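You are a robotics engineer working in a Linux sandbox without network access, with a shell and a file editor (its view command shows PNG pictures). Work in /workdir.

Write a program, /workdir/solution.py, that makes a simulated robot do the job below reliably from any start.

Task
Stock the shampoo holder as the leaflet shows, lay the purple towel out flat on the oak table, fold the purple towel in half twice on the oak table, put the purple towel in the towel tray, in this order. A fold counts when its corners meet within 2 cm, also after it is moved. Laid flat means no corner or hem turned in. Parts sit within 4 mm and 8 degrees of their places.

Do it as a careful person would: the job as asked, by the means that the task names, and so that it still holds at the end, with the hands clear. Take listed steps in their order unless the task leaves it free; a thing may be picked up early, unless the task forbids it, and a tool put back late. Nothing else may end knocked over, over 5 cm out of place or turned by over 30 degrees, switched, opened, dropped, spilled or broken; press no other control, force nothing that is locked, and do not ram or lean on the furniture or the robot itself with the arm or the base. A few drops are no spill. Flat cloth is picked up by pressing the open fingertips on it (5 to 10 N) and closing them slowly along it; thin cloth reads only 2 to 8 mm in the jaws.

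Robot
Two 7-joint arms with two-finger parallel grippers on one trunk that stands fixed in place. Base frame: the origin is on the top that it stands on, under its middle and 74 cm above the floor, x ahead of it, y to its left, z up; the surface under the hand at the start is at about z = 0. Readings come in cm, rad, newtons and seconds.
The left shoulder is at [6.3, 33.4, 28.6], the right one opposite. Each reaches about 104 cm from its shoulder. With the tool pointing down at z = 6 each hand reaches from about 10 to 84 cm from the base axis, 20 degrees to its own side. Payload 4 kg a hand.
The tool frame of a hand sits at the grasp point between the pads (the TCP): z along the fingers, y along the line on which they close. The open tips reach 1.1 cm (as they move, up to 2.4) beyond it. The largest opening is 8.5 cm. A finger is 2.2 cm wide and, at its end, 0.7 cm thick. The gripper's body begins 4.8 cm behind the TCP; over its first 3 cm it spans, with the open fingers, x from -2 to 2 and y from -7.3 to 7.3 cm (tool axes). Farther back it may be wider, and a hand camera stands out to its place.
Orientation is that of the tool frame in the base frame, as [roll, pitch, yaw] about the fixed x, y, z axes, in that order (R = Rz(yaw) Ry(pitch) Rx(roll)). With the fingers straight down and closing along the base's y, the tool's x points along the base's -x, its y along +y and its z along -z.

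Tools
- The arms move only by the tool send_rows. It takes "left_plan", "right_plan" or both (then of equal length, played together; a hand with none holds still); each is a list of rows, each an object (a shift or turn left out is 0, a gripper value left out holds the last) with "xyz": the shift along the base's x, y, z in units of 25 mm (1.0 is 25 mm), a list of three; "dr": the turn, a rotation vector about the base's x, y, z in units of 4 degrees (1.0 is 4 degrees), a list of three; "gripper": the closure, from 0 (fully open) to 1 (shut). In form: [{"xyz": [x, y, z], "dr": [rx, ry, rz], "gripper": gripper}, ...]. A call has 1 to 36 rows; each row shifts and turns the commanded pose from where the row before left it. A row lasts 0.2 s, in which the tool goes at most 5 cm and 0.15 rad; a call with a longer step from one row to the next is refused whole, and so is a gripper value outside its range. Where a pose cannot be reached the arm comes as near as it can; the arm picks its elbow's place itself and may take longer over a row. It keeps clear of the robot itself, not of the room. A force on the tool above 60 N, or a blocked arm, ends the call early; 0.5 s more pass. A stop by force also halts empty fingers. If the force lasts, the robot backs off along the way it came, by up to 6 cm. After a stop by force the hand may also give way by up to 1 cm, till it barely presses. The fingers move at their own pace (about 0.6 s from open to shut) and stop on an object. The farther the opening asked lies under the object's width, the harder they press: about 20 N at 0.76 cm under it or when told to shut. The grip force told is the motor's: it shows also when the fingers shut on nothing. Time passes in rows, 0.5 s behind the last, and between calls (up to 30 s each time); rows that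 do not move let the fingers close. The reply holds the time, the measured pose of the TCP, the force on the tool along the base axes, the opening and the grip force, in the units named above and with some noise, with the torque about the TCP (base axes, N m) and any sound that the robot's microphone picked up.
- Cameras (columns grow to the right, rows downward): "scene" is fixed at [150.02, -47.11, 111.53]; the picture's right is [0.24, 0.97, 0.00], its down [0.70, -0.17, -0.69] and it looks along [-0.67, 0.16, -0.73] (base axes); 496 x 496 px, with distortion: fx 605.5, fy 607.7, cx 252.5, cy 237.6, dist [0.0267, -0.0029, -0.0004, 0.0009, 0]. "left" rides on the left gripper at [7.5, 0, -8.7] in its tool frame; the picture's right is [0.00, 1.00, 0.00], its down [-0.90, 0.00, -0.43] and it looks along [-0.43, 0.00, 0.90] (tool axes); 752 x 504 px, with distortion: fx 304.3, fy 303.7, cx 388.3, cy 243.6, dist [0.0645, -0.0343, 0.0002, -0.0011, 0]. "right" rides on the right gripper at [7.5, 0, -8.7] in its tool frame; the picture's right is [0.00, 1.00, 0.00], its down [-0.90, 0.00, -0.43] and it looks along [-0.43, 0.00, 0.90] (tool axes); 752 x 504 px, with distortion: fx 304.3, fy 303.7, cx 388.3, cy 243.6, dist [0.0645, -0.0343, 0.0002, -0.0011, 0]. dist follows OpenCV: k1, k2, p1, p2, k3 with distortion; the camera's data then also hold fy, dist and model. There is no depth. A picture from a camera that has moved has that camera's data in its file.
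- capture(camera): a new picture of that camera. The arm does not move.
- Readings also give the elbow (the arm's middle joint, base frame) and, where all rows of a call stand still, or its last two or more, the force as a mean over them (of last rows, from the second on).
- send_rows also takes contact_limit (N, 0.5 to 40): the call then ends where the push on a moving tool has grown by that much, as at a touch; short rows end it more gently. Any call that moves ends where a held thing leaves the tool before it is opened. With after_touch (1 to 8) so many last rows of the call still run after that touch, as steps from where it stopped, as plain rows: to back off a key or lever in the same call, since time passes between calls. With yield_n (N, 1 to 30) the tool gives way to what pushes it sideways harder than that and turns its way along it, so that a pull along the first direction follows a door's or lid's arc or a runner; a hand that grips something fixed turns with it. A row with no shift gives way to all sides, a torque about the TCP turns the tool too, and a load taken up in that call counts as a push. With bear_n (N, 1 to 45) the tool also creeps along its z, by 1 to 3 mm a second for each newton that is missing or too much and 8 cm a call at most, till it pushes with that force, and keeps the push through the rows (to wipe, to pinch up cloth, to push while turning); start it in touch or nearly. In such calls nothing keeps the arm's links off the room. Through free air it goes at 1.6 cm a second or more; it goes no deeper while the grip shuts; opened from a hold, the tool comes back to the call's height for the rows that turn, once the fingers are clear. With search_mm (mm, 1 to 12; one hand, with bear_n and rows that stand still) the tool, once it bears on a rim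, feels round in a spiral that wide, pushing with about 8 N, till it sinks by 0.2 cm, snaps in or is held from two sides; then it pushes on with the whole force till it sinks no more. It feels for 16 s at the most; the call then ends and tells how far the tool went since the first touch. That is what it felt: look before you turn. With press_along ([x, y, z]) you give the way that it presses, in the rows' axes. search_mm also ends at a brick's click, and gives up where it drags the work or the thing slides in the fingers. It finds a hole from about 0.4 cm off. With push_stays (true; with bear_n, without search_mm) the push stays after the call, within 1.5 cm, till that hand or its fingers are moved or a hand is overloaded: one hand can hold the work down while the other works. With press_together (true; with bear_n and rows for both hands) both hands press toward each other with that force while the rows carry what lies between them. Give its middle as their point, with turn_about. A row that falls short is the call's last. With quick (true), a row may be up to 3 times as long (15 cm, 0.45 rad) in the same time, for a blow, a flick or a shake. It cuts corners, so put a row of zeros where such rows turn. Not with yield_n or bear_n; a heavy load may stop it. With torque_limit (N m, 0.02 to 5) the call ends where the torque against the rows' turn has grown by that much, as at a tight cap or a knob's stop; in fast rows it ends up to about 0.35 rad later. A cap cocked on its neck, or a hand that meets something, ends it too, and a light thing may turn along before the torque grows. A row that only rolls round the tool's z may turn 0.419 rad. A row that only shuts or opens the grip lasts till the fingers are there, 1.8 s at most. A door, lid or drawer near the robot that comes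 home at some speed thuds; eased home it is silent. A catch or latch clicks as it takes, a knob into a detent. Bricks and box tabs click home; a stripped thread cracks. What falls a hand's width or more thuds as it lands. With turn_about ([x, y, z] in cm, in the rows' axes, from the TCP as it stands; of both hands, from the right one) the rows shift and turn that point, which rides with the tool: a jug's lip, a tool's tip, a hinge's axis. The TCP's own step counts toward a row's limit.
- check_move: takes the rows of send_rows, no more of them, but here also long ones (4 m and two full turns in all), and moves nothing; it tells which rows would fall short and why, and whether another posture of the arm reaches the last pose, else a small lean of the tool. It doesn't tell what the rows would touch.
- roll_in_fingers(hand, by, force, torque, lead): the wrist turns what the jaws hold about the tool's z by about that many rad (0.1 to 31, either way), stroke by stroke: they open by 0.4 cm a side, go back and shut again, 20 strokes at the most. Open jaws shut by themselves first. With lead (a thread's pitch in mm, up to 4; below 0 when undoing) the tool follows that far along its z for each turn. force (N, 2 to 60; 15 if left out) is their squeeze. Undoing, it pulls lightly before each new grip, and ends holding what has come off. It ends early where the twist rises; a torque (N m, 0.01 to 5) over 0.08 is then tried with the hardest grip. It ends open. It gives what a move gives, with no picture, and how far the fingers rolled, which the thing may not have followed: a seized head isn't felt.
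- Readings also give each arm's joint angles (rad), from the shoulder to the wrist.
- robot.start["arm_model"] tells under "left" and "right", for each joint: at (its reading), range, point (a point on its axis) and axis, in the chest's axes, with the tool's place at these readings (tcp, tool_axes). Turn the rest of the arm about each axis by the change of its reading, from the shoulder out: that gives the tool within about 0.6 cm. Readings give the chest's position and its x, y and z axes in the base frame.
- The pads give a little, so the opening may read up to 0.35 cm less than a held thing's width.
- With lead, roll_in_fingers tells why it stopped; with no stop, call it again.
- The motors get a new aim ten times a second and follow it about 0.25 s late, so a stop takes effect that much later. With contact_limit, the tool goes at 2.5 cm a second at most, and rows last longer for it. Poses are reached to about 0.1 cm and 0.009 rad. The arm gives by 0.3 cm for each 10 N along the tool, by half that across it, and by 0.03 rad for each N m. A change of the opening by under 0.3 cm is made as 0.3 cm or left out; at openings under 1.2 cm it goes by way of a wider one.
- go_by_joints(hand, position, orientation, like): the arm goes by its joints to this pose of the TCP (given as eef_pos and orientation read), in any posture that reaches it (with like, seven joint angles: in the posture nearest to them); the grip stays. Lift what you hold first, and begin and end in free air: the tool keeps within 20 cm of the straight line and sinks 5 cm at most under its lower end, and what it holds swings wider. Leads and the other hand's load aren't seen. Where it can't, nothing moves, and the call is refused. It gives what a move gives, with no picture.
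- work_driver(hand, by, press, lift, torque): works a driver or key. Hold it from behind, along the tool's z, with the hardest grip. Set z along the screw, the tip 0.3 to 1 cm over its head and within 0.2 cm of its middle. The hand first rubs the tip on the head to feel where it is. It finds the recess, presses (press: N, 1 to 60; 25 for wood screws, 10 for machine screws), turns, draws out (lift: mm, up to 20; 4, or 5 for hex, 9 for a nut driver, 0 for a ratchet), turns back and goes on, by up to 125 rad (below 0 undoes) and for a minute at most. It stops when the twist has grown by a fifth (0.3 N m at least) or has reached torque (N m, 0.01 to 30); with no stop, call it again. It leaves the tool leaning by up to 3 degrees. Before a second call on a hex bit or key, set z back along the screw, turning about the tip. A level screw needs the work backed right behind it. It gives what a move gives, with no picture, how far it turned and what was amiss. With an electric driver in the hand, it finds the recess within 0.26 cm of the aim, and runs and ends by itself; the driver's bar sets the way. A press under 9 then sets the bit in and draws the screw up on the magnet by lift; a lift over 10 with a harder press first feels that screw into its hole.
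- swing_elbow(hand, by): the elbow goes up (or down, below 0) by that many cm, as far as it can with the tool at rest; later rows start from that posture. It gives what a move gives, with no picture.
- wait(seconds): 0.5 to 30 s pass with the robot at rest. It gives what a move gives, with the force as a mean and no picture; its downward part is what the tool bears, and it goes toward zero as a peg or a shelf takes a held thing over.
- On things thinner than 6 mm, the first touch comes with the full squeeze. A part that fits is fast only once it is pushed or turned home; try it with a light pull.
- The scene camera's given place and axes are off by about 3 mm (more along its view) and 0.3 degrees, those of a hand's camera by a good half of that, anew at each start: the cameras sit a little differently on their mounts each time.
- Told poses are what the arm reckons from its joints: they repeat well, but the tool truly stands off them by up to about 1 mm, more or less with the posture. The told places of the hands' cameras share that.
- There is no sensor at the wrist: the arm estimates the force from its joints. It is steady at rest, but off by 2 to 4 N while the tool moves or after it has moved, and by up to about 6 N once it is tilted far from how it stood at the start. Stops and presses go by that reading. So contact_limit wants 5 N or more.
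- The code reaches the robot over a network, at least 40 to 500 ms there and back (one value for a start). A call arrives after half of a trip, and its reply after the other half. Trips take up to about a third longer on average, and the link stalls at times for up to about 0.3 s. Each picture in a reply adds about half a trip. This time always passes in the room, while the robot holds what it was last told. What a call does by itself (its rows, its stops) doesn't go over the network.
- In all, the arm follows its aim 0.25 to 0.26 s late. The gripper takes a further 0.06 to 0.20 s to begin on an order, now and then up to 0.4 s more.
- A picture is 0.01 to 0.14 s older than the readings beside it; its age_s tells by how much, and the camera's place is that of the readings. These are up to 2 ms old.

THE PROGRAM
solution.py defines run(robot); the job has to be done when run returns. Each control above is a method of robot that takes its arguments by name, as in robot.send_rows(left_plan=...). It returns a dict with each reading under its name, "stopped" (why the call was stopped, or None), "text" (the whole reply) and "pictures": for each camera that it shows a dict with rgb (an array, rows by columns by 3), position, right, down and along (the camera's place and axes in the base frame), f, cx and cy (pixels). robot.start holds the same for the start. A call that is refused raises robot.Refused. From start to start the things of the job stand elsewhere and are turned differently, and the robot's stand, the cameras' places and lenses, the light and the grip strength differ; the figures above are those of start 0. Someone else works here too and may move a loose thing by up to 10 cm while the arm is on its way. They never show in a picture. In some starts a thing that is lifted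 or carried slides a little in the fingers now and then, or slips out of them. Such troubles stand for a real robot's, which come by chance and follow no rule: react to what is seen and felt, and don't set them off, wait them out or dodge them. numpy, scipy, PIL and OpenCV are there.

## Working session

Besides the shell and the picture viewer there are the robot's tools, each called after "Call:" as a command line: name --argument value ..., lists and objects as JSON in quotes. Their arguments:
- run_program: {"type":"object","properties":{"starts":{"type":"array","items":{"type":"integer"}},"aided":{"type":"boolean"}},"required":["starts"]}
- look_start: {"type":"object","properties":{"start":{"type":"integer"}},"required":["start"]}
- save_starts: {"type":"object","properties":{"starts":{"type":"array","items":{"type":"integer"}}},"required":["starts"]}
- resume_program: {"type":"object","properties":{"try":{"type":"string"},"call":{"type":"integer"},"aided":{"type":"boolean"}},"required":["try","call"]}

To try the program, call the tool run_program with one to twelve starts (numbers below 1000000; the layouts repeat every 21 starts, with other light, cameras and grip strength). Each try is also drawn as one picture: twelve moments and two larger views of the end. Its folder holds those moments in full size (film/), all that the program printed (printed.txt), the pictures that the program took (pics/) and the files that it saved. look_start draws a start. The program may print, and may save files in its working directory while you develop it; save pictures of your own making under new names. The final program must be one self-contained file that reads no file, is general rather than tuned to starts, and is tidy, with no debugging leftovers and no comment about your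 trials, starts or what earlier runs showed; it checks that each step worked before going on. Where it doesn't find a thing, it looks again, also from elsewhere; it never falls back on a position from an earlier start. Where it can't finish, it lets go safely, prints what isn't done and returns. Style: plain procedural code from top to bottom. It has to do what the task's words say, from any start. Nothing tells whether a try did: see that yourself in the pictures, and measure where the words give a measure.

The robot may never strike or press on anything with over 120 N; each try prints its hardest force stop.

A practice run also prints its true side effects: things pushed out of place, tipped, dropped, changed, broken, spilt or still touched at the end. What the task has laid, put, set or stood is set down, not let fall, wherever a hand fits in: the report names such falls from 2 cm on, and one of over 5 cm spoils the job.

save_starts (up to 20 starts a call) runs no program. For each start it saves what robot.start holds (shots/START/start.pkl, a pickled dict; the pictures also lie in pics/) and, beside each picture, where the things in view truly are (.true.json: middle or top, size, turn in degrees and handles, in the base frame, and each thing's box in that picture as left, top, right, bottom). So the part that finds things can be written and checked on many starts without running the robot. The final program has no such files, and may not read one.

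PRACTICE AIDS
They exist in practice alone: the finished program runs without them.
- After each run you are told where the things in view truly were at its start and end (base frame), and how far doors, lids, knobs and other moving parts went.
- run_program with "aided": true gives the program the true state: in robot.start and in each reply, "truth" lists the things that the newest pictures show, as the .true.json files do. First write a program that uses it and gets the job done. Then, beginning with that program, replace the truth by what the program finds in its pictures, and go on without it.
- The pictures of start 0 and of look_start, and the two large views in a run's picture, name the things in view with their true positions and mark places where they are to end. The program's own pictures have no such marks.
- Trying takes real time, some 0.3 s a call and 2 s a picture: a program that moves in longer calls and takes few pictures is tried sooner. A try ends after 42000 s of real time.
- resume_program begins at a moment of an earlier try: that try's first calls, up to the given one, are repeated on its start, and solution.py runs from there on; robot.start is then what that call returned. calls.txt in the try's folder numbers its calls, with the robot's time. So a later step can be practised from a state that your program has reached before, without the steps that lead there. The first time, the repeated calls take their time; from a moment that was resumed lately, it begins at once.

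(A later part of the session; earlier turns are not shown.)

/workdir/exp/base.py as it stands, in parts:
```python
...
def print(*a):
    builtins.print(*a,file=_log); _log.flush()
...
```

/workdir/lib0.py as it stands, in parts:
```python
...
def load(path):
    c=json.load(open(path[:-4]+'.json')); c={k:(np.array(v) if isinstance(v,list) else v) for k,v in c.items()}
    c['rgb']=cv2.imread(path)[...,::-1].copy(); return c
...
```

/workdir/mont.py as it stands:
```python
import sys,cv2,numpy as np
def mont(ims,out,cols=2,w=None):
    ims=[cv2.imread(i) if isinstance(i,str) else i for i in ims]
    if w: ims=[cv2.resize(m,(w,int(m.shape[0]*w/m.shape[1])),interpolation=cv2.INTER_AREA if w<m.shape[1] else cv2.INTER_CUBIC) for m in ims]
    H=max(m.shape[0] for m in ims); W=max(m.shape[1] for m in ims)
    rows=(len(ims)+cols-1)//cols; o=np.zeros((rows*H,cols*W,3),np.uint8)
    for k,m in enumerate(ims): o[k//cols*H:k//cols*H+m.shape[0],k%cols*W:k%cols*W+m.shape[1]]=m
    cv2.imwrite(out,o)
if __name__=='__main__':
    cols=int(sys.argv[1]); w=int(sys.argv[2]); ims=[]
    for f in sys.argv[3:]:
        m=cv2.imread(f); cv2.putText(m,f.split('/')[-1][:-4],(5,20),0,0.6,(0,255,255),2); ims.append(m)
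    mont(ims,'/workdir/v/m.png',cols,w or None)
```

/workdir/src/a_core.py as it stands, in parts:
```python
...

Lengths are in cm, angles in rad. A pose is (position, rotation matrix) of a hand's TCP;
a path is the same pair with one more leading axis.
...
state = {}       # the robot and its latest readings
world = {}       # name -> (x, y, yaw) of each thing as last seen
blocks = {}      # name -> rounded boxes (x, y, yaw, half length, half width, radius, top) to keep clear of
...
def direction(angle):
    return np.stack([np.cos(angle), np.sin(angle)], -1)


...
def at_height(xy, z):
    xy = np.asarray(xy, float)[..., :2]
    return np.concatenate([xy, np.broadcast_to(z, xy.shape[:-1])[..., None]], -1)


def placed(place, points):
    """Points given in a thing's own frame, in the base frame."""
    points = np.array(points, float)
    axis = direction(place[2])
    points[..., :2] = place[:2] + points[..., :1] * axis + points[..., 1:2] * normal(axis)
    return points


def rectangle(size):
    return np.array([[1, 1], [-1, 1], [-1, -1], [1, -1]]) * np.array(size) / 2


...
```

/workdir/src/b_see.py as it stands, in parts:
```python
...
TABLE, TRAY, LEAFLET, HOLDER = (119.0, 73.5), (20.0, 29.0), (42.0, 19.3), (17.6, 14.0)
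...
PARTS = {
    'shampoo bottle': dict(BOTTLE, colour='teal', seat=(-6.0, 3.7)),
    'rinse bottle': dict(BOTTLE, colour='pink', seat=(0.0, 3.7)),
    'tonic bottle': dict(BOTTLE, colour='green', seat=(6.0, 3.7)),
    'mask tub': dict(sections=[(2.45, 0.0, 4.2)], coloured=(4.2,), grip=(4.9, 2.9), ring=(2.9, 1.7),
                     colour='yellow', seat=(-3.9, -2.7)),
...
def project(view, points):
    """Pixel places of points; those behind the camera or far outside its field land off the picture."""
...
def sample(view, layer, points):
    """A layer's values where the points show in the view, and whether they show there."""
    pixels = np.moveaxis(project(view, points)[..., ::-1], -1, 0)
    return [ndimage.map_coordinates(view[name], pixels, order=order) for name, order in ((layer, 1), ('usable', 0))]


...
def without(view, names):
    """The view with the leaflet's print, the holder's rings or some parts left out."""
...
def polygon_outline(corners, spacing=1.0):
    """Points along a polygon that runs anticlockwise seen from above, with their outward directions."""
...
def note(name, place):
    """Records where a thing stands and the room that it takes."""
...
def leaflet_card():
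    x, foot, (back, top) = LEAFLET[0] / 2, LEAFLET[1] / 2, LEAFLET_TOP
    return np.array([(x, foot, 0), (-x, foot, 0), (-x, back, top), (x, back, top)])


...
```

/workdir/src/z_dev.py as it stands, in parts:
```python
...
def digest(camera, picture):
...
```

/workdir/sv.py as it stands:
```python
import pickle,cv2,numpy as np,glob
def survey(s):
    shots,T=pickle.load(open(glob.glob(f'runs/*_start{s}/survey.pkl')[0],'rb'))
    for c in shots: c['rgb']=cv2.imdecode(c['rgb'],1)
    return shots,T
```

Call:
run_program --starts '[53,54,55,56]' --aided true

```text
start 53: the program ran to its end; ended at 190 s after 123 calls; force stops 0; side effects: none; picture: runs/020_start53/film.png
truly, at the start (base frame, cm): shampoo holder middle [59.5, -30.2, 1.5], turned -149.0 degrees; small shampoo bottle middle [66.3, -5.4, 5.8], turned -154.0 degrees; small rinse bottle middle [53.6, -2.2, 5.8], turned 33.0 degrees; scalp tonic bottle middle [77.1, -24.8, 5.8], turned -65.0 degrees; small mask tub middle [76.9, -13.8, 2.1], turned -24.0 degrees; scalp brush middle [78.8, -37.4, 2.4], turned 57.0 degrees; purple towel middle [60.2, 8.9, 2.1], its own corners [[63.6, 9.1, 0.3], [66.8, 1.3, 3.3], [64.2, 0.2, 4.4], [43.1, 13.9, 0.8]], 30% lying open; oak table top [49.8, 9.0, 0.0], turned 90.0 degrees; towel tray top [68.0, 45.5, 0.5], turned 90.0 degrees; towel tray middle [68.0, 45.5, 1.1], turned 90.0 degrees
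truly, at the end (base frame, cm): shampoo holder middle [59.5, -30.2, 1.5], turned -149.0 degrees; small shampoo bottle middle [66.5, -30.2, 6.6], turned 146.0 degrees; small rinse bottle middle [61.4, -33.4, 6.6], turned 63.0 degrees; scalp tonic bottle middle [56.3, -36.5, 6.6], turned -4.0 degrees; small mask tub middle [61.4, -25.8, 2.9], turned -99.0 degrees; scalp brush middle [54.5, -29.7, 3.6], turned 10.0 degrees; purple towel middle [60.2, 8.9, 2.1], its own corners [[63.6, 9.1, 0.3], [66.8, 1.3, 3.3], [64.2, 0.2, 4.4], [43.1, 13.9, 0.8]], 30% lying open; oak table top [49.8, 9.0, 0.0], turned 90.0 degrees; towel tray top [68.0, 45.5, 0.5], turned 90.0 degrees; shampoo holder leaflet middle [26.8, -11.4, 13.3], turned 93.0 degrees

start 54: the program ran to its end; ended at 244 s after 124 calls; force stops 0; side effects: none; picture: runs/020_start54/film.png
truly, at the start (base frame, cm): shampoo holder middle [49.7, -35.6, 1.5], turned -96.0 degrees; small shampoo bottle middle [50.4, -16.1, 5.8], turned -6.0 degrees; small rinse bottle middle [67.3, -37.8, 5.8], turned -93.0 degrees; scalp tonic bottle middle [86.1, -24.5, 5.8], turned 149.0 degrees; small mask tub middle [67.5, -27.4, 2.1], turned 160.0 degrees; scalp brush middle [62.9, -52.2, 2.4], turned -82.0 degrees; purple towel middle [61.7, -3.5, 2.1], its own corners [[64.2, -1.7, 0.3], [71.9, -8.1, 1.2], [70.1, -8.3, 4.8], [45.5, -8.7, 0.7]], 29% lying open; oak table top [49.7, -1.0, 0.0], turned 90.0 degrees; towel tray top [68.0, 35.5, 0.5], turned 90.0 degrees; shampoo holder leaflet middle [28.3, -25.3, 13.3], turned 96.0 degrees; towel tray middle [68.0, 35.5, 1.1], turned 90.0 degrees
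truly, at the end (base frame, cm): shampoo holder middle [49.7, -35.6, 1.5], turned -96.0 degrees; small shampoo bottle middle [54.0, -30.1, 6.6], turned -21.0 degrees; small rinse bottle middle [53.4, -36.0, 6.6], turned -48.0 degrees; scalp tonic bottle middle [52.6, -42.0, 6.6], turned -133.0 degrees; small mask tub middle [47.3, -31.5, 2.9], turned 70.0 degrees; scalp brush middle [46.6, -39.2, 3.2], turned 68.0 degrees; purple towel middle [61.7, -3.5, 2.1], its own corners [[64.2, -1.7, 0.3], [71.9, -8.1, 1.2], [70.1, -8.3, 4.8], [45.5, -8.7, 0.7]], 29% lying open; oak table top [49.7, -1.0, 0.0], turned 90.0 degrees; towel tray top [68.0, 35.5, 0.5], turned 90.0 degrees; shampoo holder leaflet middle [28.3, -25.3, 13.3], turned 96.0 degrees

start 55: the program ran to its end; ended at 215 s after 122 calls; force stops 0; side effects: none; picture: runs/020_start55/film.png
truly, at the start (base frame, cm): shampoo holder middle [51.8, -18.1, 1.5], turned -31.0 degrees; small shampoo bottle middle [74.7, -21.3, 5.8], turned 55.0 degrees; small rinse bottle middle [65.0, -33.8, 5.8], turned 133.0 degrees; scalp tonic bottle middle [58.0, -1.1, 5.8], turned -32.0 degrees; small mask tub middle [67.5, -46.5, 2.1], turned -95.0 degrees; scalp brush middle [70.4, -10.6, 2.4], turned 153.0 degrees; purple towel middle [61.2, 14.9, 2.1], its own corners [[64.0, 16.3, 0.3], [70.8, 10.0, 1.8], [69.2, 9.5, 4.8], [44.6, 10.6, 0.7]], 30% lying open; oak table top [49.8, 9.0, 0.0], turned 90.0 degrees; towel tray top [68.0, 45.5, 0.5], turned 90.0 degrees; shampoo holder leaflet middle [26.7, -9.9, 13.3], turned 97.0 degrees; towel tray middle [68.0, 45.5, 1.1], turned 90.0 degrees
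truly, at the end (base frame, cm): shampoo holder middle [51.8, -18.1, 1.5], turned -31.0 degrees; small shampoo bottle middle [48.5, -11.8, 6.6], turned -50.0 degrees; small rinse bottle middle [53.8, -15.0, 6.6], turned -123.0 degrees; scalp tonic bottle middle [58.9, -18.1, 6.6], turned 118.0 degrees; small mask tub middle [46.7, -18.6, 2.9], turned -69.0 degrees; scalp brush middle [53.7, -22.5, 3.2], turned -117.0 degrees; purple towel middle [61.2, 14.9, 2.1], its own corners [[64.0, 16.3, 0.3], [70.8, 10.0, 1.8], [69.2, 9.5, 4.8], [44.6, 10.6, 0.7]], 30% lying open; oak table top [49.8, 9.0, 0.0], turned 90.0 degrees; towel tray top [68.0, 45.5, 0.5], turned 90.0 degrees; shampoo holder leaflet middle [26.7, -9.9, 13.3], turned 97.0 degrees

start 56: the program ran to its end; ended at 232 s after 122 calls; force stops 0; side effects: none; picture: runs/020_start56/film.png
truly, at the start (base frame, cm): shampoo holder middle [49.3, -36.4, 1.5], turned -130.0 degrees; small shampoo bottle middle [46.3, -20.5, 5.8], turned -17.0 degrees; small rinse bottle middle [56.6, -19.2, 5.8], turned 105.0 degrees; scalp tonic bottle middle [69.3, -34.9, 5.8], turned 162.0 degrees; small mask tub middle [63.7, -25.8, 2.1], turned -153.0 degrees; scalp brush middle [76.0, -29.7, 2.4], turned 150.0 degrees; purple towel middle [30.8, -12.0, 2.2], its own corners [[32.0, -9.1, 0.3], [40.9, -9.1, 2.9], [40.0, -10.5, 4.4], [20.3, -26.2, 0.8]], 30% lying open; oak table top [28.8, -22.1, 0.0], turned 135.0 degrees; towel tray top [15.9, 16.6, 0.5], turned 135.0 degrees; shampoo holder leaflet middle [34.2, -57.1, 13.3], turned 124.0 degrees; towel tray middle [15.9, 16.6, 1.1], turned 135.0 degrees
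truly, at the end (base frame, cm): shampoo holder middle [49.3, -36.4, 1.5], turned -130.0 degrees; small shampoo bottle middle [55.9, -34.3, 6.6], turned -47.0 degrees; small rinse bottle middle [52.0, -38.7, 6.6], turned 109.0 degrees; scalp tonic bottle middle [48.1, -43.2, 6.6], turned -180.0 degrees; small mask tub middle [49.6, -31.4, 3.5], turned 42.0 degrees; scalp brush middle [44.7, -37.6, 3.2], turned -46.0 degrees; purple towel middle [30.8, -12.0, 2.2], its own corners [[32.0, -9.1, 0.3], [40.9, -9.1, 2.9], [40.0, -10.5, 4.4], [20.3, -26.2, 0.8]], 30% lying open; oak table top [28.8, -22.1, 0.0], turned 135.0 degrees; towel tray top [15.9, 16.6, 0.5], turned 135.0 degrees; shampoo holder leaflet middle [34.2, -57.1, 13.3], turned 124.0 degrees
```

```bash
cd /workdir; for s in 53 56; do grep -v ' shot ' runs/020_start$s/log.txt | cut -c1-330; done
```

```text
[45] plan shampoo bottle right [0.0, 4.45, 5.0] [1.0, 0.8]
[63] calib right [[59.38, -30.22, 0.55], [59.68, -30.02, 0.55], [59.54, -30.46, 0.55], [59.64, -30.42, 0.55]] [59.59, -30.28, -0.04, -0.12, 0.15] [-0.0, -0.01, 0.02, 0.19, 0.01, -0.21, -0.16, 0.0, 0.12, 0.02, 0.03]
[63] label [np.float32(0.8911866), np.float32(2.6422472)]
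[63] plan shampoo bottle right [0.0, 4.45, 5.0] [1.0, 0.8]
[65] holder [59.63, -30.28, 3.69] 0.79 [59.5, -30.2, 1.5] -149.0
[68] nadir [66.31, -5.46] 0.98 [[66.3, -5.4, 5.8], ('tilt', 0), ('foot_top_z', [0.0, 11.5])]
[68] plan shampoo bottle right [-0.15, 5.0, 5.0] [-3.9, 1.3]
[72] pre [66.28, -5.5] 0.84 [[66.3, -5.4, 5.8], ('tilt', 0), ('foot_top_z', [0.0, 11.5])]
[77] grip 3.68 27.5 [1.0, 0.8, 1.3] [[66.3, -5.4, 5.8], ('tilt', 0), ('foot_top_z', [0.0, 11.5])]
[83] hover [66.67, -30.33] 3.68 [[66.7, -30.2, 9.7], ('tilt', 0), ('foot_top_z', [3.9, 15.5])] [66.55, -30.28]
[85]    > 49 stopped in row 8 (right hand): the force on the tool changed by as much as was asked; the commanded pose now lies on the row's line, as far along as the tool got
[85] down False [66.6, -30.28, 2.71] [-1.1, 1.9, 2.4] [[66.6, -30.2, 8.4], ('tilt', 0), ('foot_top_z', [2.7, 14.2])]
[87] left [[66.5, -30.2, 6.6], ('tilt', 0), ('foot_top_z', [0.8, 12.3])] [66.55, -30.28]
[87] plan rinse bottle right [0.0, 5.0, 5.0] [0.0, 0.5]
[89] holder [59.43, -30.25, 3.69] 0.78 [59.5, -30.2, 1.5] -149.0
[91] nadir [53.43, -2.22] 0.93 [[53.6, -2.2, 5.8], ('tilt', 0), ('foot_top_z', [0.0, 11.5])]
[91] plan rinse bottle right [0.0, 5.0, 5.0] [0.0, 0.5]
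[99] pre [53.5, -2.22] 0.85 [[53.6, -2.2, 5.8], ('tilt', 0), ('foot_top_z', [0.0, 11.5])]
[102] grip 3.68 26.8 [0.2, 0.2, 2.6] [[53.6, -2.2, 5.8], ('tilt', 0), ('foot_top_z', [0.0, 11.5])]
[115] hover [61.35, -33.41] 3.68 [[61.4, -33.4, 9.8], ('tilt', 0), ('foot_top_z', [4.0, 15.5])] [61.41, -33.37]
[120]    > 67 stopped in row 17 (right hand): the force on the tool changed by as much as was asked; the commanded pose now lies on the row's line, as far along as the tool got
[120] down False [61.3, -33.48, 0.8] [0.4, -0.7, 2.8] [[61.4, -33.4, 6.6], ('tilt', 0), ('foot_top_z', [0.8, 12.3])]
[122] left [[61.4, -33.4, 6.6], ('tilt', 0), ('foot_top_z', [0.8, 12.3])] [61.41, -33.37]
[122] plan tonic bottle right [-0.3, 5.0, 5.0] [-3.7, -2.6]
[124] holder [59.46, -30.28, 3.68] 0.78 [59.5, -30.2, 1.5] -149.0
[126] nadir [77.0, -24.83] 0.92 [[77.1, -24.8, 5.8], ('tilt', 0), ('foot_top_z', [0.0, 11.5])]
[126] plan tonic bottle right [-0.3, 5.0, 5.0] [-3.7, -2.6]
[128] pre [77.03, -24.83] 0.88 [[77.1, -24.8, 5.8], ('tilt', 0), ('foot_top_z', [0.0, 11.5])]
[132] grip 3.68 27.0 [0.0, 3.2, 3.0] [[77.0, -24.9, 5.8], ('tilt', 0), ('foot_top_z', [0.0, 11.5])]
[139] hover [56.23, -36.55] 3.68 [[56.3, -36.6, 9.8], ('tilt', 0), ('foot_top_z', [4.0, 15.5])] [56.26, -36.46]
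[143]    > 84 stopped in row 15 (right hand): the force on the tool changed by as much as was asked; the commanded pose now lies on the row's line, as far along as the tool got
[143] down False [56.26, -36.52, 0.83] [-0.7, 1.7, 3.0] [[56.3, -36.6, 6.6], ('tilt', 0), ('foot_top_z', [0.8, 12.3])]
[146] left [[56.3, -36.5, 6.6], ('tilt', 0), ('foot_top_z', [0.8, 12.3])] [56.26, -36.46]
[146] plan mask tub right [-0.3, 5.0, 2.93] [-3.4, 1.6]
[147] holder [59.56, -30.38, 3.69] 0.76 [59.5, -30.2, 1.5] -149.0
[150] nadir [77.0, -13.96] 0.97 [[76.9, -13.8, 2.1], ('tilt', 0), ('foot_top_z', [0.0, 4.2])]
[150] plan mask tub right [-0.3, 5.0, 2.93] [-3.4, 1.6]
[153] pre [76.94, -13.9] 0.77 [[76.9, -13.8, 2.1], ('tilt', 0), ('foot_top_z', [0.0, 4.2])]
[156] grip 4.8 33.9 [0.7, -0.2, 2.5] [[76.8, -14.0, 2.1], ('tilt', 0), ('foot_top_z', [0.0, 4.2])]
[161] hover [61.49, -26.05] 4.8 [[61.5, -25.9, 4.9], ('tilt', 0), ('foot_top_z', [2.8, 7.0])] [61.45, -25.88]
[164]    > 101 stopped in row 10 (right hand): the force on the tool changed by as much as was asked; the commanded pose now lies on the row's line, as far along as the tool got
[164] down False [61.48, -25.92, 0.82] [-0.6, 1.6, 3.8] [[61.4, -25.8, 2.9], ('tilt', 0), ('foot_top_z', [0.8, 5.0])]
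[166] left [[61.4, -25.8, 2.9], ('tilt', 0), ('foot_top_z', [0.8, 5.0])] [61.45, -25.88]
[166] plan scalp brush right [-0.3, 5.0, 3.65] [-3.9, 1.6]
[169] holder [59.46, -30.35, 3.69] 0.77 [59.5, -30.2, 1.5] -149.0
[171] nadir [78.76, -37.4] 0.55 [[78.8, -37.4, 2.4], ('tilt', 0), ('foot_top_z', [0.0, 4.7])]
[171] plan scalp brush right [-0.3, 5.0, 3.65] [-3.9, 1.6]
[173] pre [78.76, -37.5] 0.49 [[78.8, -37.4, 2.4], ('tilt', 0), ('foot_top_z', [0.0, 4.7])]
[176] grip 2.92 44.2 [0.5, 0.4, 3.5] [[78.8, -37.5, 2.4], ('tilt', 0), ('foot_top_z', [0.0, 4.7])]
[184] hover [54.72, -30.07] 2.92 [[54.8, -30.1, 5.2], ('tilt', 5), ('foot_top_z', [2.6, 7.8])] [54.77, -29.89]
[186]    > 118 stopped in row 7 (right hand): the force on the tool changed by as much as was asked; the commanded pose now lies on the row's line, as far along as the tool got
[186] down False [54.75, -30.06, 1.77] [-0.1, 2.9, 2.3] [[54.8, -30.2, 4.3], ('tilt', 5), ('foot_top_z', [1.6, 6.9])]
[188] left [[54.5, -29.7, 3.6], ('tilt', 14), ('foot_top_z', [0.5, 6.8])] [54.77, -29.89]
[56] plan shampoo bottle right [0.0, 5.0, 5.0] [1.0, 0.5]
[75] calib right [[49.48, -36.3, 0.86], [49.54, -36.2, 0.87], [49.44, -36.27, 0.86], [49.38, -36.37, 0.86]] [49.46, -36.3, 0.07, -0.04, 0.08] [0.0, -0.0, 0.01, 0.05, -0.02, -0.05, -0.02, -0.01, 0.03, 0.02, 0.01]
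[75] label [np.float32(1.0016695), np.float32(3.4397128)]
[75] plan shampoo bottle right [0.0, 5.0, 5.0] [1.0, 0.5]
[78] holder [49.46, -36.37, 4.0] 0.75 [49.3, -36.4, 1.5] -130.0
[80] nadir [46.4, -20.37] 0.94 [[46.3, -20.5, 5.8], ('tilt', 0), ('foot_top_z', [0.0, 11.5])]
[80] plan shampoo bottle right [0.0, 5.0, 5.0] [1.0, 0.5]
[88] pre [46.4, -20.47] 0.9 [[46.3, -20.5, 5.8], ('tilt', 0), ('foot_top_z', [0.0, 11.5])]
[93] grip 3.68 29.4 [0.6, 0.1, 1.7] [[46.3, -20.5, 5.8], ('tilt', 0), ('foot_top_z', [0.0, 11.5])]
[100] hover [56.17, -34.22] 3.68 [[56.0, -34.3, 9.7], ('tilt', 0), ('foot_top_z', [4.0, 15.5])] [55.99, -34.18]
[105]    > 49 stopped in row 16 (right hand): the force on the tool changed by as much as was asked; the commanded pose now lies on the row's line, as far along as the tool got
[105] down False [56.09, -34.22, 0.79] [0.0, 0.3, 1.7] [[55.9, -34.3, 6.6], ('tilt', 0), ('foot_top_z', [0.8, 12.3])]
[108] left [[55.9, -34.2, 6.6], ('tilt', 0), ('foot_top_z', [0.8, 12.3])] [55.99, -34.18]
[108] plan rinse bottle right [0.0, 5.0, 5.0] [0.8, 0.8]
[110] holder [49.59, -36.37, 4.0] 0.67 [49.3, -36.4, 1.5] -130.0
[113] nadir [56.76, -19.12] 0.99 [[56.6, -19.2, 5.8], ('tilt', 0), ('foot_top_z', [0.0, 11.5])]
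[113] plan rinse bottle right [0.0, 5.0, 5.0] [0.8, 0.8]
[115] pre [56.66, -19.26] 0.95 [[56.6, -19.2, 5.8], ('tilt', 0), ('foot_top_z', [0.0, 11.5])]
[120] grip 3.68 29.7 [1.6, 0.6, 1.8] [[56.7, -19.3, 5.8], ('tilt', 0), ('foot_top_z', [0.0, 11.5])]
[128] hover [52.4, -38.78] 3.68 [[52.4, -38.9, 9.9], ('tilt', 0), ('foot_top_z', [4.1, 15.6])] [52.13, -38.78]
[131]    > 66 stopped in row 8 (right hand): the force on the tool changed by as much as was asked; the commanded pose now lies on the row's line, as far along as the tool got
[131] down False [52.35, -38.69, 2.83] [0.0, 0.9, 0.6] [[52.3, -38.8, 8.6], ('tilt', 0), ('foot_top_z', [2.8, 14.3])]
[134] left [[52.0, -38.7, 6.6], ('tilt', 0), ('foot_top_z', [0.8, 12.3])] [52.13, -38.78]
[134] plan tonic bottle right [0.0, 5.0, 5.0] [0.5, 0.8]
[137] holder [49.49, -36.47, 4.0] 0.66 [49.3, -36.4, 1.5] -130.0
[140] nadir [69.42, -34.78] 0.95 [[69.3, -34.9, 5.8], ('tilt', 0), ('foot_top_z', [0.0, 11.5])]
[140] plan tonic bottle right [0.0, 5.0, 5.0] [0.5, 0.8]
[143] pre [69.46, -34.74] 0.7 [[69.3, -34.9, 5.8], ('tilt', 0), ('foot_top_z', [0.0, 11.5])]
[148] grip 3.68 29.5 [-0.7, 0.4, 1.2] [[69.4, -34.9, 5.8], ('tilt', 0), ('foot_top_z', [0.0, 11.5])]
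[156] hover [48.39, -43.43] 3.68 [[48.4, -43.5, 9.8], ('tilt', 0), ('foot_top_z', [4.0, 15.5])] [48.28, -43.37]
[159]    > 83 stopped in row 8 (right hand): the force on the tool changed by as much as was asked; the commanded pose now lies on the row's line, as far along as the tool got
[159] down False [48.38, -43.3, 2.65] [-1.4, 1.9, -0.1] [[48.3, -43.4, 8.4], ('tilt', 1), ('foot_top_z', [2.7, 14.2])]
[162] left [[48.1, -43.2, 6.6], ('tilt', 0), ('foot_top_z', [0.8, 12.3])] [48.28, -43.37]
[162] plan mask tub right [0.0, 5.0, 3.07] [-4.5, -0.5]
[165] holder [49.49, -36.47, 4.0] 0.69 [49.3, -36.4, 1.5] -130.0
[169] nadir [63.8, -25.76] 0.97 [[63.7, -25.8, 2.1], ('tilt', 0), ('foot_top_z', [0.0, 4.2])]
[169] plan mask tub right [0.0, 5.0, 3.07] [-4.5, -1.0]
[172] pre [63.83, -25.7] 0.79 [[63.7, -25.8, 2.1], ('tilt', 0), ('foot_top_z', [0.0, 4.2])]
[177] grip 4.84 31.0 [0.8, 0.2, 1.1] [[63.8, -25.8, 2.1], ('tilt', 0), ('foot_top_z', [0.0, 4.2])]
[189] hover [49.98, -31.75] 4.84 [[49.9, -31.8, 4.9], ('tilt', 0), ('foot_top_z', [2.7, 7.0])] [49.74, -31.68]
[192]    > 100 stopped in row 6 (right hand): the force on the tool changed by as much as was asked; the commanded pose now lies on the row's line, as far along as the tool got
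[192] down False [50.03, -31.75, 1.95] [0.5, 0.8, 1.6] [[50.0, -31.8, 4.1], ('tilt', 1), ('foot_top_z', [1.9, 6.2])]
[195] left [[49.6, -31.4, 3.5], ('tilt', 17), ('foot_top_z', [0.6, 6.3])] [49.74, -31.68]
[195] plan scalp brush right [-0.15, 5.0, 3.43] [-3.7, -0.8]
[199] holder [49.42, -36.4, 4.01] 0.67 [49.3, -36.4, 1.5] -130.0
[202] nadir [76.07, -29.64] 0.73 [[76.0, -29.7, 2.4], ('tilt', 0), ('foot_top_z', [0.0, 4.7])]
[202] plan scalp brush right [-0.15, 5.0, 3.51] [-3.7, -0.8]
[207] pre [76.23, -29.61] 0.68 [[76.0, -29.7, 2.4], ('tilt', 0), ('foot_top_z', [0.0, 4.7])]
[211] grip 2.96 31.8 [0.8, -0.1, 2.9] [[76.0, -29.7, 2.4], ('tilt', 0), ('foot_top_z', [0.0, 4.7])]
[222] hover [44.84, -37.62] 2.96 [[44.8, -37.7, 5.2], ('tilt', 0), ('foot_top_z', [2.8, 7.5])] [44.72, -37.65]
[225]    > 117 stopped in row 10 (right hand): the force on the tool changed by as much as was asked; the commanded pose now lies on the row's line, as far along as the tool got
[225] down False [44.8, -37.53, 0.87] [-0.4, 0.9, 2.2] [[44.8, -37.6, 3.3], ('tilt', 0), ('foot_top_z', [0.9, 5.6])]
[228] left [[44.7, -37.6, 3.2], ('tilt', 1), ('foot_top_z', [0.8, 5.6])] [44.72, -37.65]
```

```bash
cd /workdir && cat > dev.py <<'EOF'
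import pickle,glob,sys,time
import os
_src=''.join(open('/workdir/src/'+f).read() for f in sorted(os.listdir('/workdir/src')) if f[0] in 'abcde' and f.endswith('.py'))
exec(_src)
from mont import mont
def log(*a): print(*a)
def r1(v,n=1): return np.round(np.array(v,float),n).tolist()
TN={'shampoo bottle':'small shampoo bottle','rinse bottle':'small rinse bottle','tonic bottle':'scalp tonic bottle','mask tub':'small mask tub','scalp brush':'scalp brush'}
def shot(run,n):
    d=pickle.load(open(glob.glob(f'/workdir/runs/{run}*/shot{n:03d}.pkl')[0],'rb'))
    d['rgb']=cv2.imdecode(d['png'],1); state.clear(); state.update(d['state']); state['reading']=d['reading']
    world.clear(); world.update(d['world']); blocks.clear(); blocks.update(d['blocks'])
    v=digest(d['name'],d); v['rgb']=d['rgb']; v['T']=d['truth']; return v
def show(v,pts=(),crop=None,scale=1,col=(0,0,255)):
    im=cv2.resize(v['rgb'][...,::-1],None,fx=scale,fy=scale,interpolation=cv2.INTER_CUBIC)
    for p in project(v,np.array(pts)) if len(pts) else []: cv2.circle(im,tuple(np.round((p+0.5)*scale-0.5).astype(int).tolist()),1,col,-1)
    if crop is not None:
        c=project(v,np.array(crop[0],float))*scale; h=crop[1]*scale
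        im=cv2.getRectSubPix(im,(2*h,2*h),(float(c[0]),float(c[1])))
    return im
EOF
grep ' shot ' runs/020_start56/log.txt | awk '{printf "%s:%s ",$3,$1}'; python3 - <<'EOF'
exec(open('/workdir/dev.py').read())
ims=[]
v=shot('020_start56',16); ims.append(show(v,crop=(at_height(world['holder'],0),130),scale=2))
v=shot('020_start56',46); ims.append(show(v,crop=(at_height(world['holder'],0),130),scale=2))
v=shot('020_start56',42); ims.append(show(v,crop=(at_height(world['scalp brush'],2),130),scale=2))
v=shot('020_start56',36); ims.append(show(v,crop=(at_height(world['mask tub'],2),130),scale=2))
for n in (18,20,38,44):
    v=shot('020_start56',n); ims.append(cv2.resize(v['rgb'][:,124:628,::-1],(520,520)))
mont(ims,'/workdir/v/m.png',4)
EOF
```

```text
1:[20] 2:[23] 3:[27] 4:[30] 5:[33] 6:[37] 7:[41] 8:[44] 9:[48] 10:[52] 11:[56] 12:[64] 13:[67] 14:[71] 15:[75] 16:[78] 17:[80] 18:[88] 19:[93] 20:[100] 21:[108] 22:[110] 23:[113] 24:[115] 25:[120] 26:[128] 27:[134] 28:[137] 29:[140] 30:[143] 31:[148] 32:[156] 33:[162] 34:[165] 35:[169] 36:[172] 37:[177] 38:[189] 39:[195] 40:[199] 41:[202] 42:[207] 43:[211] 44:[222] 45:[228] 46:[231] 
```

View /workdir/v/m.png

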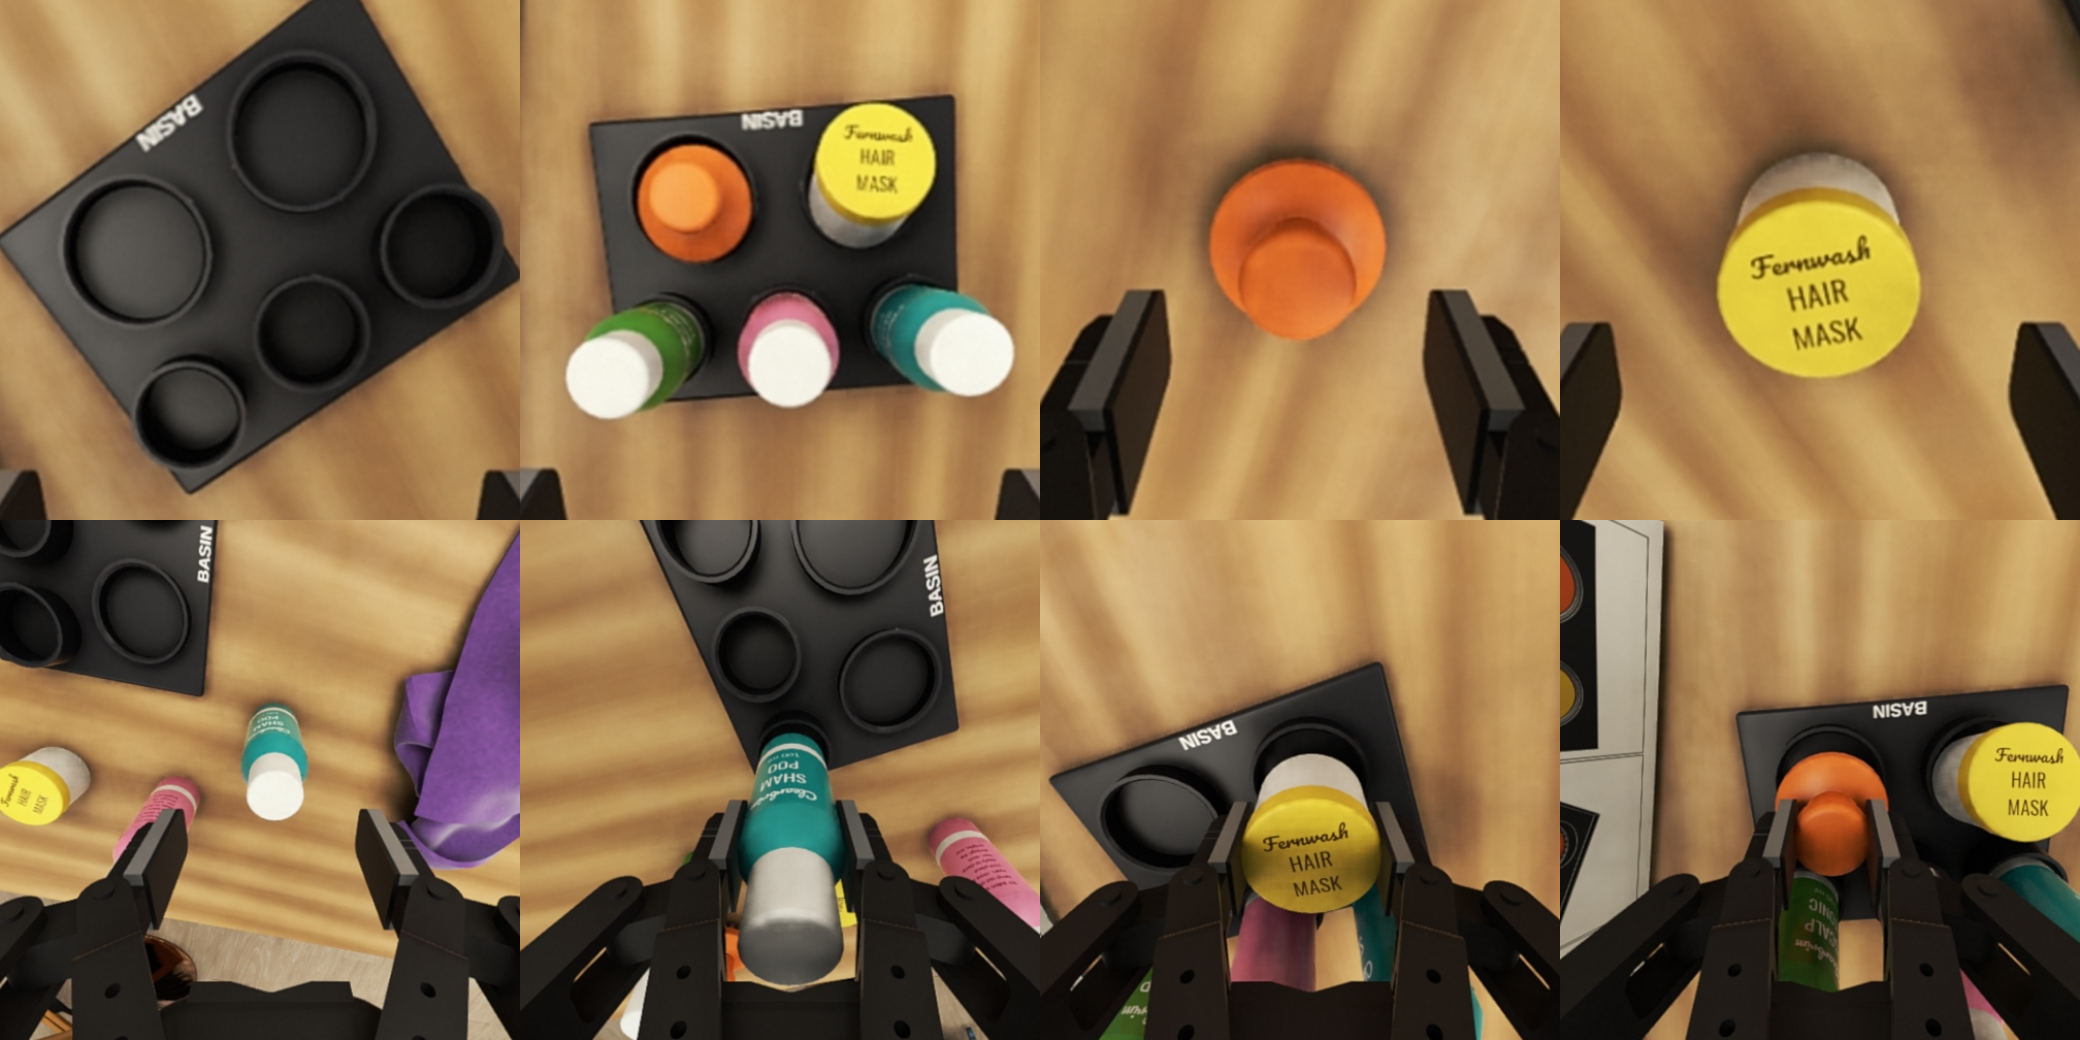

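```bash
cd /workdir && python3 - <<'EOF'
exec(open('/workdir/dev.py').read())
from sv import survey as sv
best=[]
for s in (42,43,23,45,46,47,48,49,50,51,52):
    sh,T=sv(s); t=T['shampoo holder leaflet']; pl=np.array([*t['centre'][:2],np.radians(t['yaw'])+np.pi]); C=placed(pl,leaflet_card())
    U,V=np.meshgrid(np.linspace(0,1,840),np.linspace(1,0,600)); P=C[0]+U[...,None]*(C[1]-C[0])+V[...,None]*(C[3]-C[0])
    for c in sh[2:]:
        state['reading']=c['reading']; v=digest(c['name'],c); q=project(v,P).astype(np.float32)
        us=cv2.remap(v['usable'],q[...,0],q[...,1],0)[300:]; area=cv2.contourArea(q[[300,300,-1,-1],[0,-1,-1,0]])
        best.append((us.mean()**3*area*(us.mean()>0.7),cv2.remap(c['rgb'][...,::-1],q[...,0],q[...,1],cv2.INTER_CUBIC)))
        best=sorted(best,key=lambda b:-b[0])[:2]
mont([b[1] for b in best],'/workdir/v/m.png',2)
EOF
```

```text
(no output)
```

View /workdir/v/m.png

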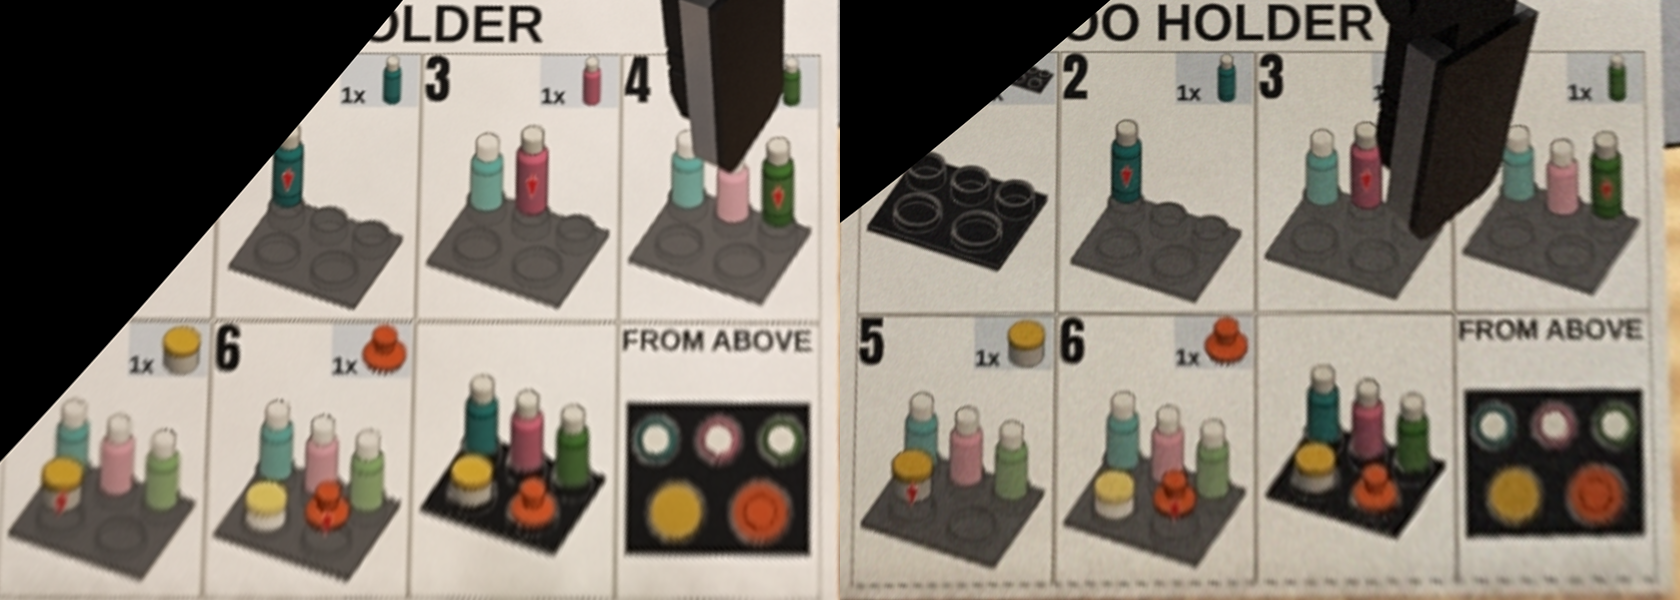

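```bash
cd /workdir && cat > t_dim.py <<'EOF'
exec(open('/workdir/dev.py').read())
from scipy.optimize import least_squares
def edge(v,P,N,span=0.3,sign=1,layer=None):
    ts=np.linspace(-span,span,41); g=np.sqrt(v['light']) if layer is None else v[layer]; v=dict(v,g=g.astype(np.float32))
    val,seen=sample(v,'g',P[None]+ts[:,None,None]*N); d=sign*(val[4:]-val[:-4]); d=ndimage.gaussian_filter1d(d,1.5,axis=0); k=d.argmax(0)
    return ts[2:-2][k],d.max(0)*seen.min(0)
def platefit(v,pl,z=0.8):
    w=without(v,['leaflet','holder']+list(PARTS)); P,N=polygon_outline(at_height(rectangle(HOLDER),z),0.3)
    o,s=edge(w,placed(pl,P),placed(np.r_[0,0,pl[2]],N)); ok=s>0.03
    A=np.c_[N[:,:2],P[:,0]*N[:,1]-P[:,1]*N[:,0],abs(N[:,0]),abs(N[:,1])]
    x=least_squares(lambda x:(A@x-o)[ok],np.zeros(5),loss='soft_l1',f_scale=0.02).x
    return np.r_[placed(pl,x[:2]),pl[2]+x[2]],x[3:]
R={n:[] for n in PARTS}
for run in ('020_start53','020_start54','020_start55','020_start56'):
    shot(run,16); H=world['holder'].copy(); m=state['mount','right']
    for n in (12,13,14,15,16):
        v=shot(run,n); state['mount','right']=m; note('holder',H)
        if n<16: v['position']=v['position']+m@v['axes']
        pl,sz=platefit(v,H); pl,sz=platefit(v,pl)
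        out=[]
        for nm,p in PARTS.items():
            z=3.0 if 'bottle' in nm else 2.2; a=np.linspace(0,2*np.pi,90); N=at_height(direction(a),0); r=p['ring'][0]-0.13
            ts=np.linspace(-0.3,0.3,31); P=at_height(p['seat'],z)+(r+ts[:,None,None])*N
            val=sample(v,'light',placed(pl,P))[0]; val=np.log(val)
            # ridge
            d=val[5:-5]*2-val[:-10]-val[10:]; o=ts[5:-5][d.argmax(0)]; w=np.clip(d.max(0),0,0.3)
            x=least_squares(lambda x:(N[:,:2]@x[:2]+x[2]-o)*w/0.3,np.zeros(3),loss='soft_l1',f_scale=0.02).x
            R[nm].append([*(x[:2]+p['seat']),x[2]+r])
        print(run[-2:],n,r1(pl[:2]-v['T']['shampoo holder']['centre'][:2],2),r1(2*sz+HOLDER,2))
for nm in R: print(nm,r1(np.median(R[nm],0),3),r1(np.std(R[nm],0),3))
EOF
python3 t_dim.py
```

```text
/workdir/t_dim.py:24: RuntimeWarning: divide by zero encountered in log
  val=sample(v,'light',placed(pl,P))[0]; val=np.log(val)
/workdir/t_dim.py:26: RuntimeWarning: invalid value encountered in subtract
  d=val[5:-5]*2-val[:-10]-val[10:]; o=ts[5:-5][d.argmax(0)]; w=np.clip(d.max(0),0,0.3)
Traceback (most recent call last):
  File "/workdir/t_dim.py", line 27, in <module>
    x=least_squares(lambda x:(N[:,:2]@x[:2]+x[2]-o)*w/0.3,np.zeros(3),loss='soft_l1',f_scale=0.02).x
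      ~~~~~~~~~~~~~^^^^^^^^^^^^^^^^^^^^^^^^^^^^^^^^^^^^^^^^^^^^^^^^^^^^^^^^^^^^^^^^^^^^^^^^^^^^^^^
ValueError: Residuals are not finite in the initial point.
```

```bash
cd /workdir && sed -i 's/val=np.log(val)/val=np.log(val+0.01)/' t_dim.py && python3 t_dim.py | tr '\n' ';'
```

```text
53 12 [-0.13, -0.09] [17.25, 13.71];53 13 [0.49, -0.91] [17.28, 14.0];53 14 [0.04, -0.17] [17.25, 13.71];53 15 [0.04, -0.06] [17.24, 13.69];53 16 [0.08, -0.05] [17.29, 13.71];54 12 [0.0, -0.32] [18.02, 13.76];54 13 [0.03, 0.04] [17.25, 13.77];54 14 [0.03, 0.07] [17.27, 13.76];54 15 [0.03, 0.07] [17.28, 13.77];54 16 [0.03, 0.05] [17.27, 13.76];55 12 [0.04, -0.13] [17.23, 13.66];55 13 [0.43, -0.35] [16.67, 13.69];55 14 [0.08, -0.05] [17.22, 13.66];55 15 [0.01, -0.06] [17.25, 13.69];55 16 [-0.03, -0.06] [17.23, 13.67];56 12 [0.2, 0.07] [17.24, 13.68];56 13 [-0.04, -0.31] [17.59, 13.72];56 14 [0.21, 0.08] [17.25, 13.68];56 15 [0.11, 0.11] [17.27, 13.7];56 16 [0.13, 0.12] [17.26, 13.68];shampoo bottle [-5.947, 3.579, 2.206] [0.091, 0.021, 0.032];rinse bottle [-0.022, 3.586, 2.205] [0.089, 0.019, 0.017];tonic bottle [5.908, 3.583, 2.222] [0.084, 0.03, 0.033];mask tub [-3.92, -2.88, 2.718] [0.045, 0.065, 0.028];scalp brush [3.898, -2.879, 2.866] [0.068, 0.054, 0.027];
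```

```bash
cd /workdir && cat > t_dim2.py <<'EOF'
exec(open('/workdir/dev.py').read())
ims=[]
M={'shampoo bottle':[(1.9,0.1,8.3),(1.35,9.3,11.5)],'mask tub':[(2.35,0.1,3.2),(2.45,3.2,4.2)],'scalp brush':[(2.58,0.9,1.7),(1.5,3.2,4.5)]}
for nm,ns in (('shampoo bottle',(18,19,22)),('mask tub',(36,37,29)),('scalp brush',(42,43,35))):
  for n in ns:
    v=shot('020_start55',n); c=np.array(v['T'][TN[nm]]['centre']); base=v['T'][TN[nm]]['foot_top_z'][0]
    pts=np.vstack([at_height(c[:2]+r*direction(np.linspace(0,6.28,40)),z+base) for r,a,b in M[nm] for z in (a,b)])
    sz=int(np.clip(np.ptp(project(v,pts),axis=0).max()*0.6,20,200))
    ims.append(cv2.resize(show(v,pts,crop=(pts.mean(0),sz),scale=int(np.ceil(200/sz))),(400,400),interpolation=cv2.INTER_AREA))
mont(ims,'/workdir/v/m.png',5)
EOF
python3 t_dim2.py
```

```text
(no output)
```

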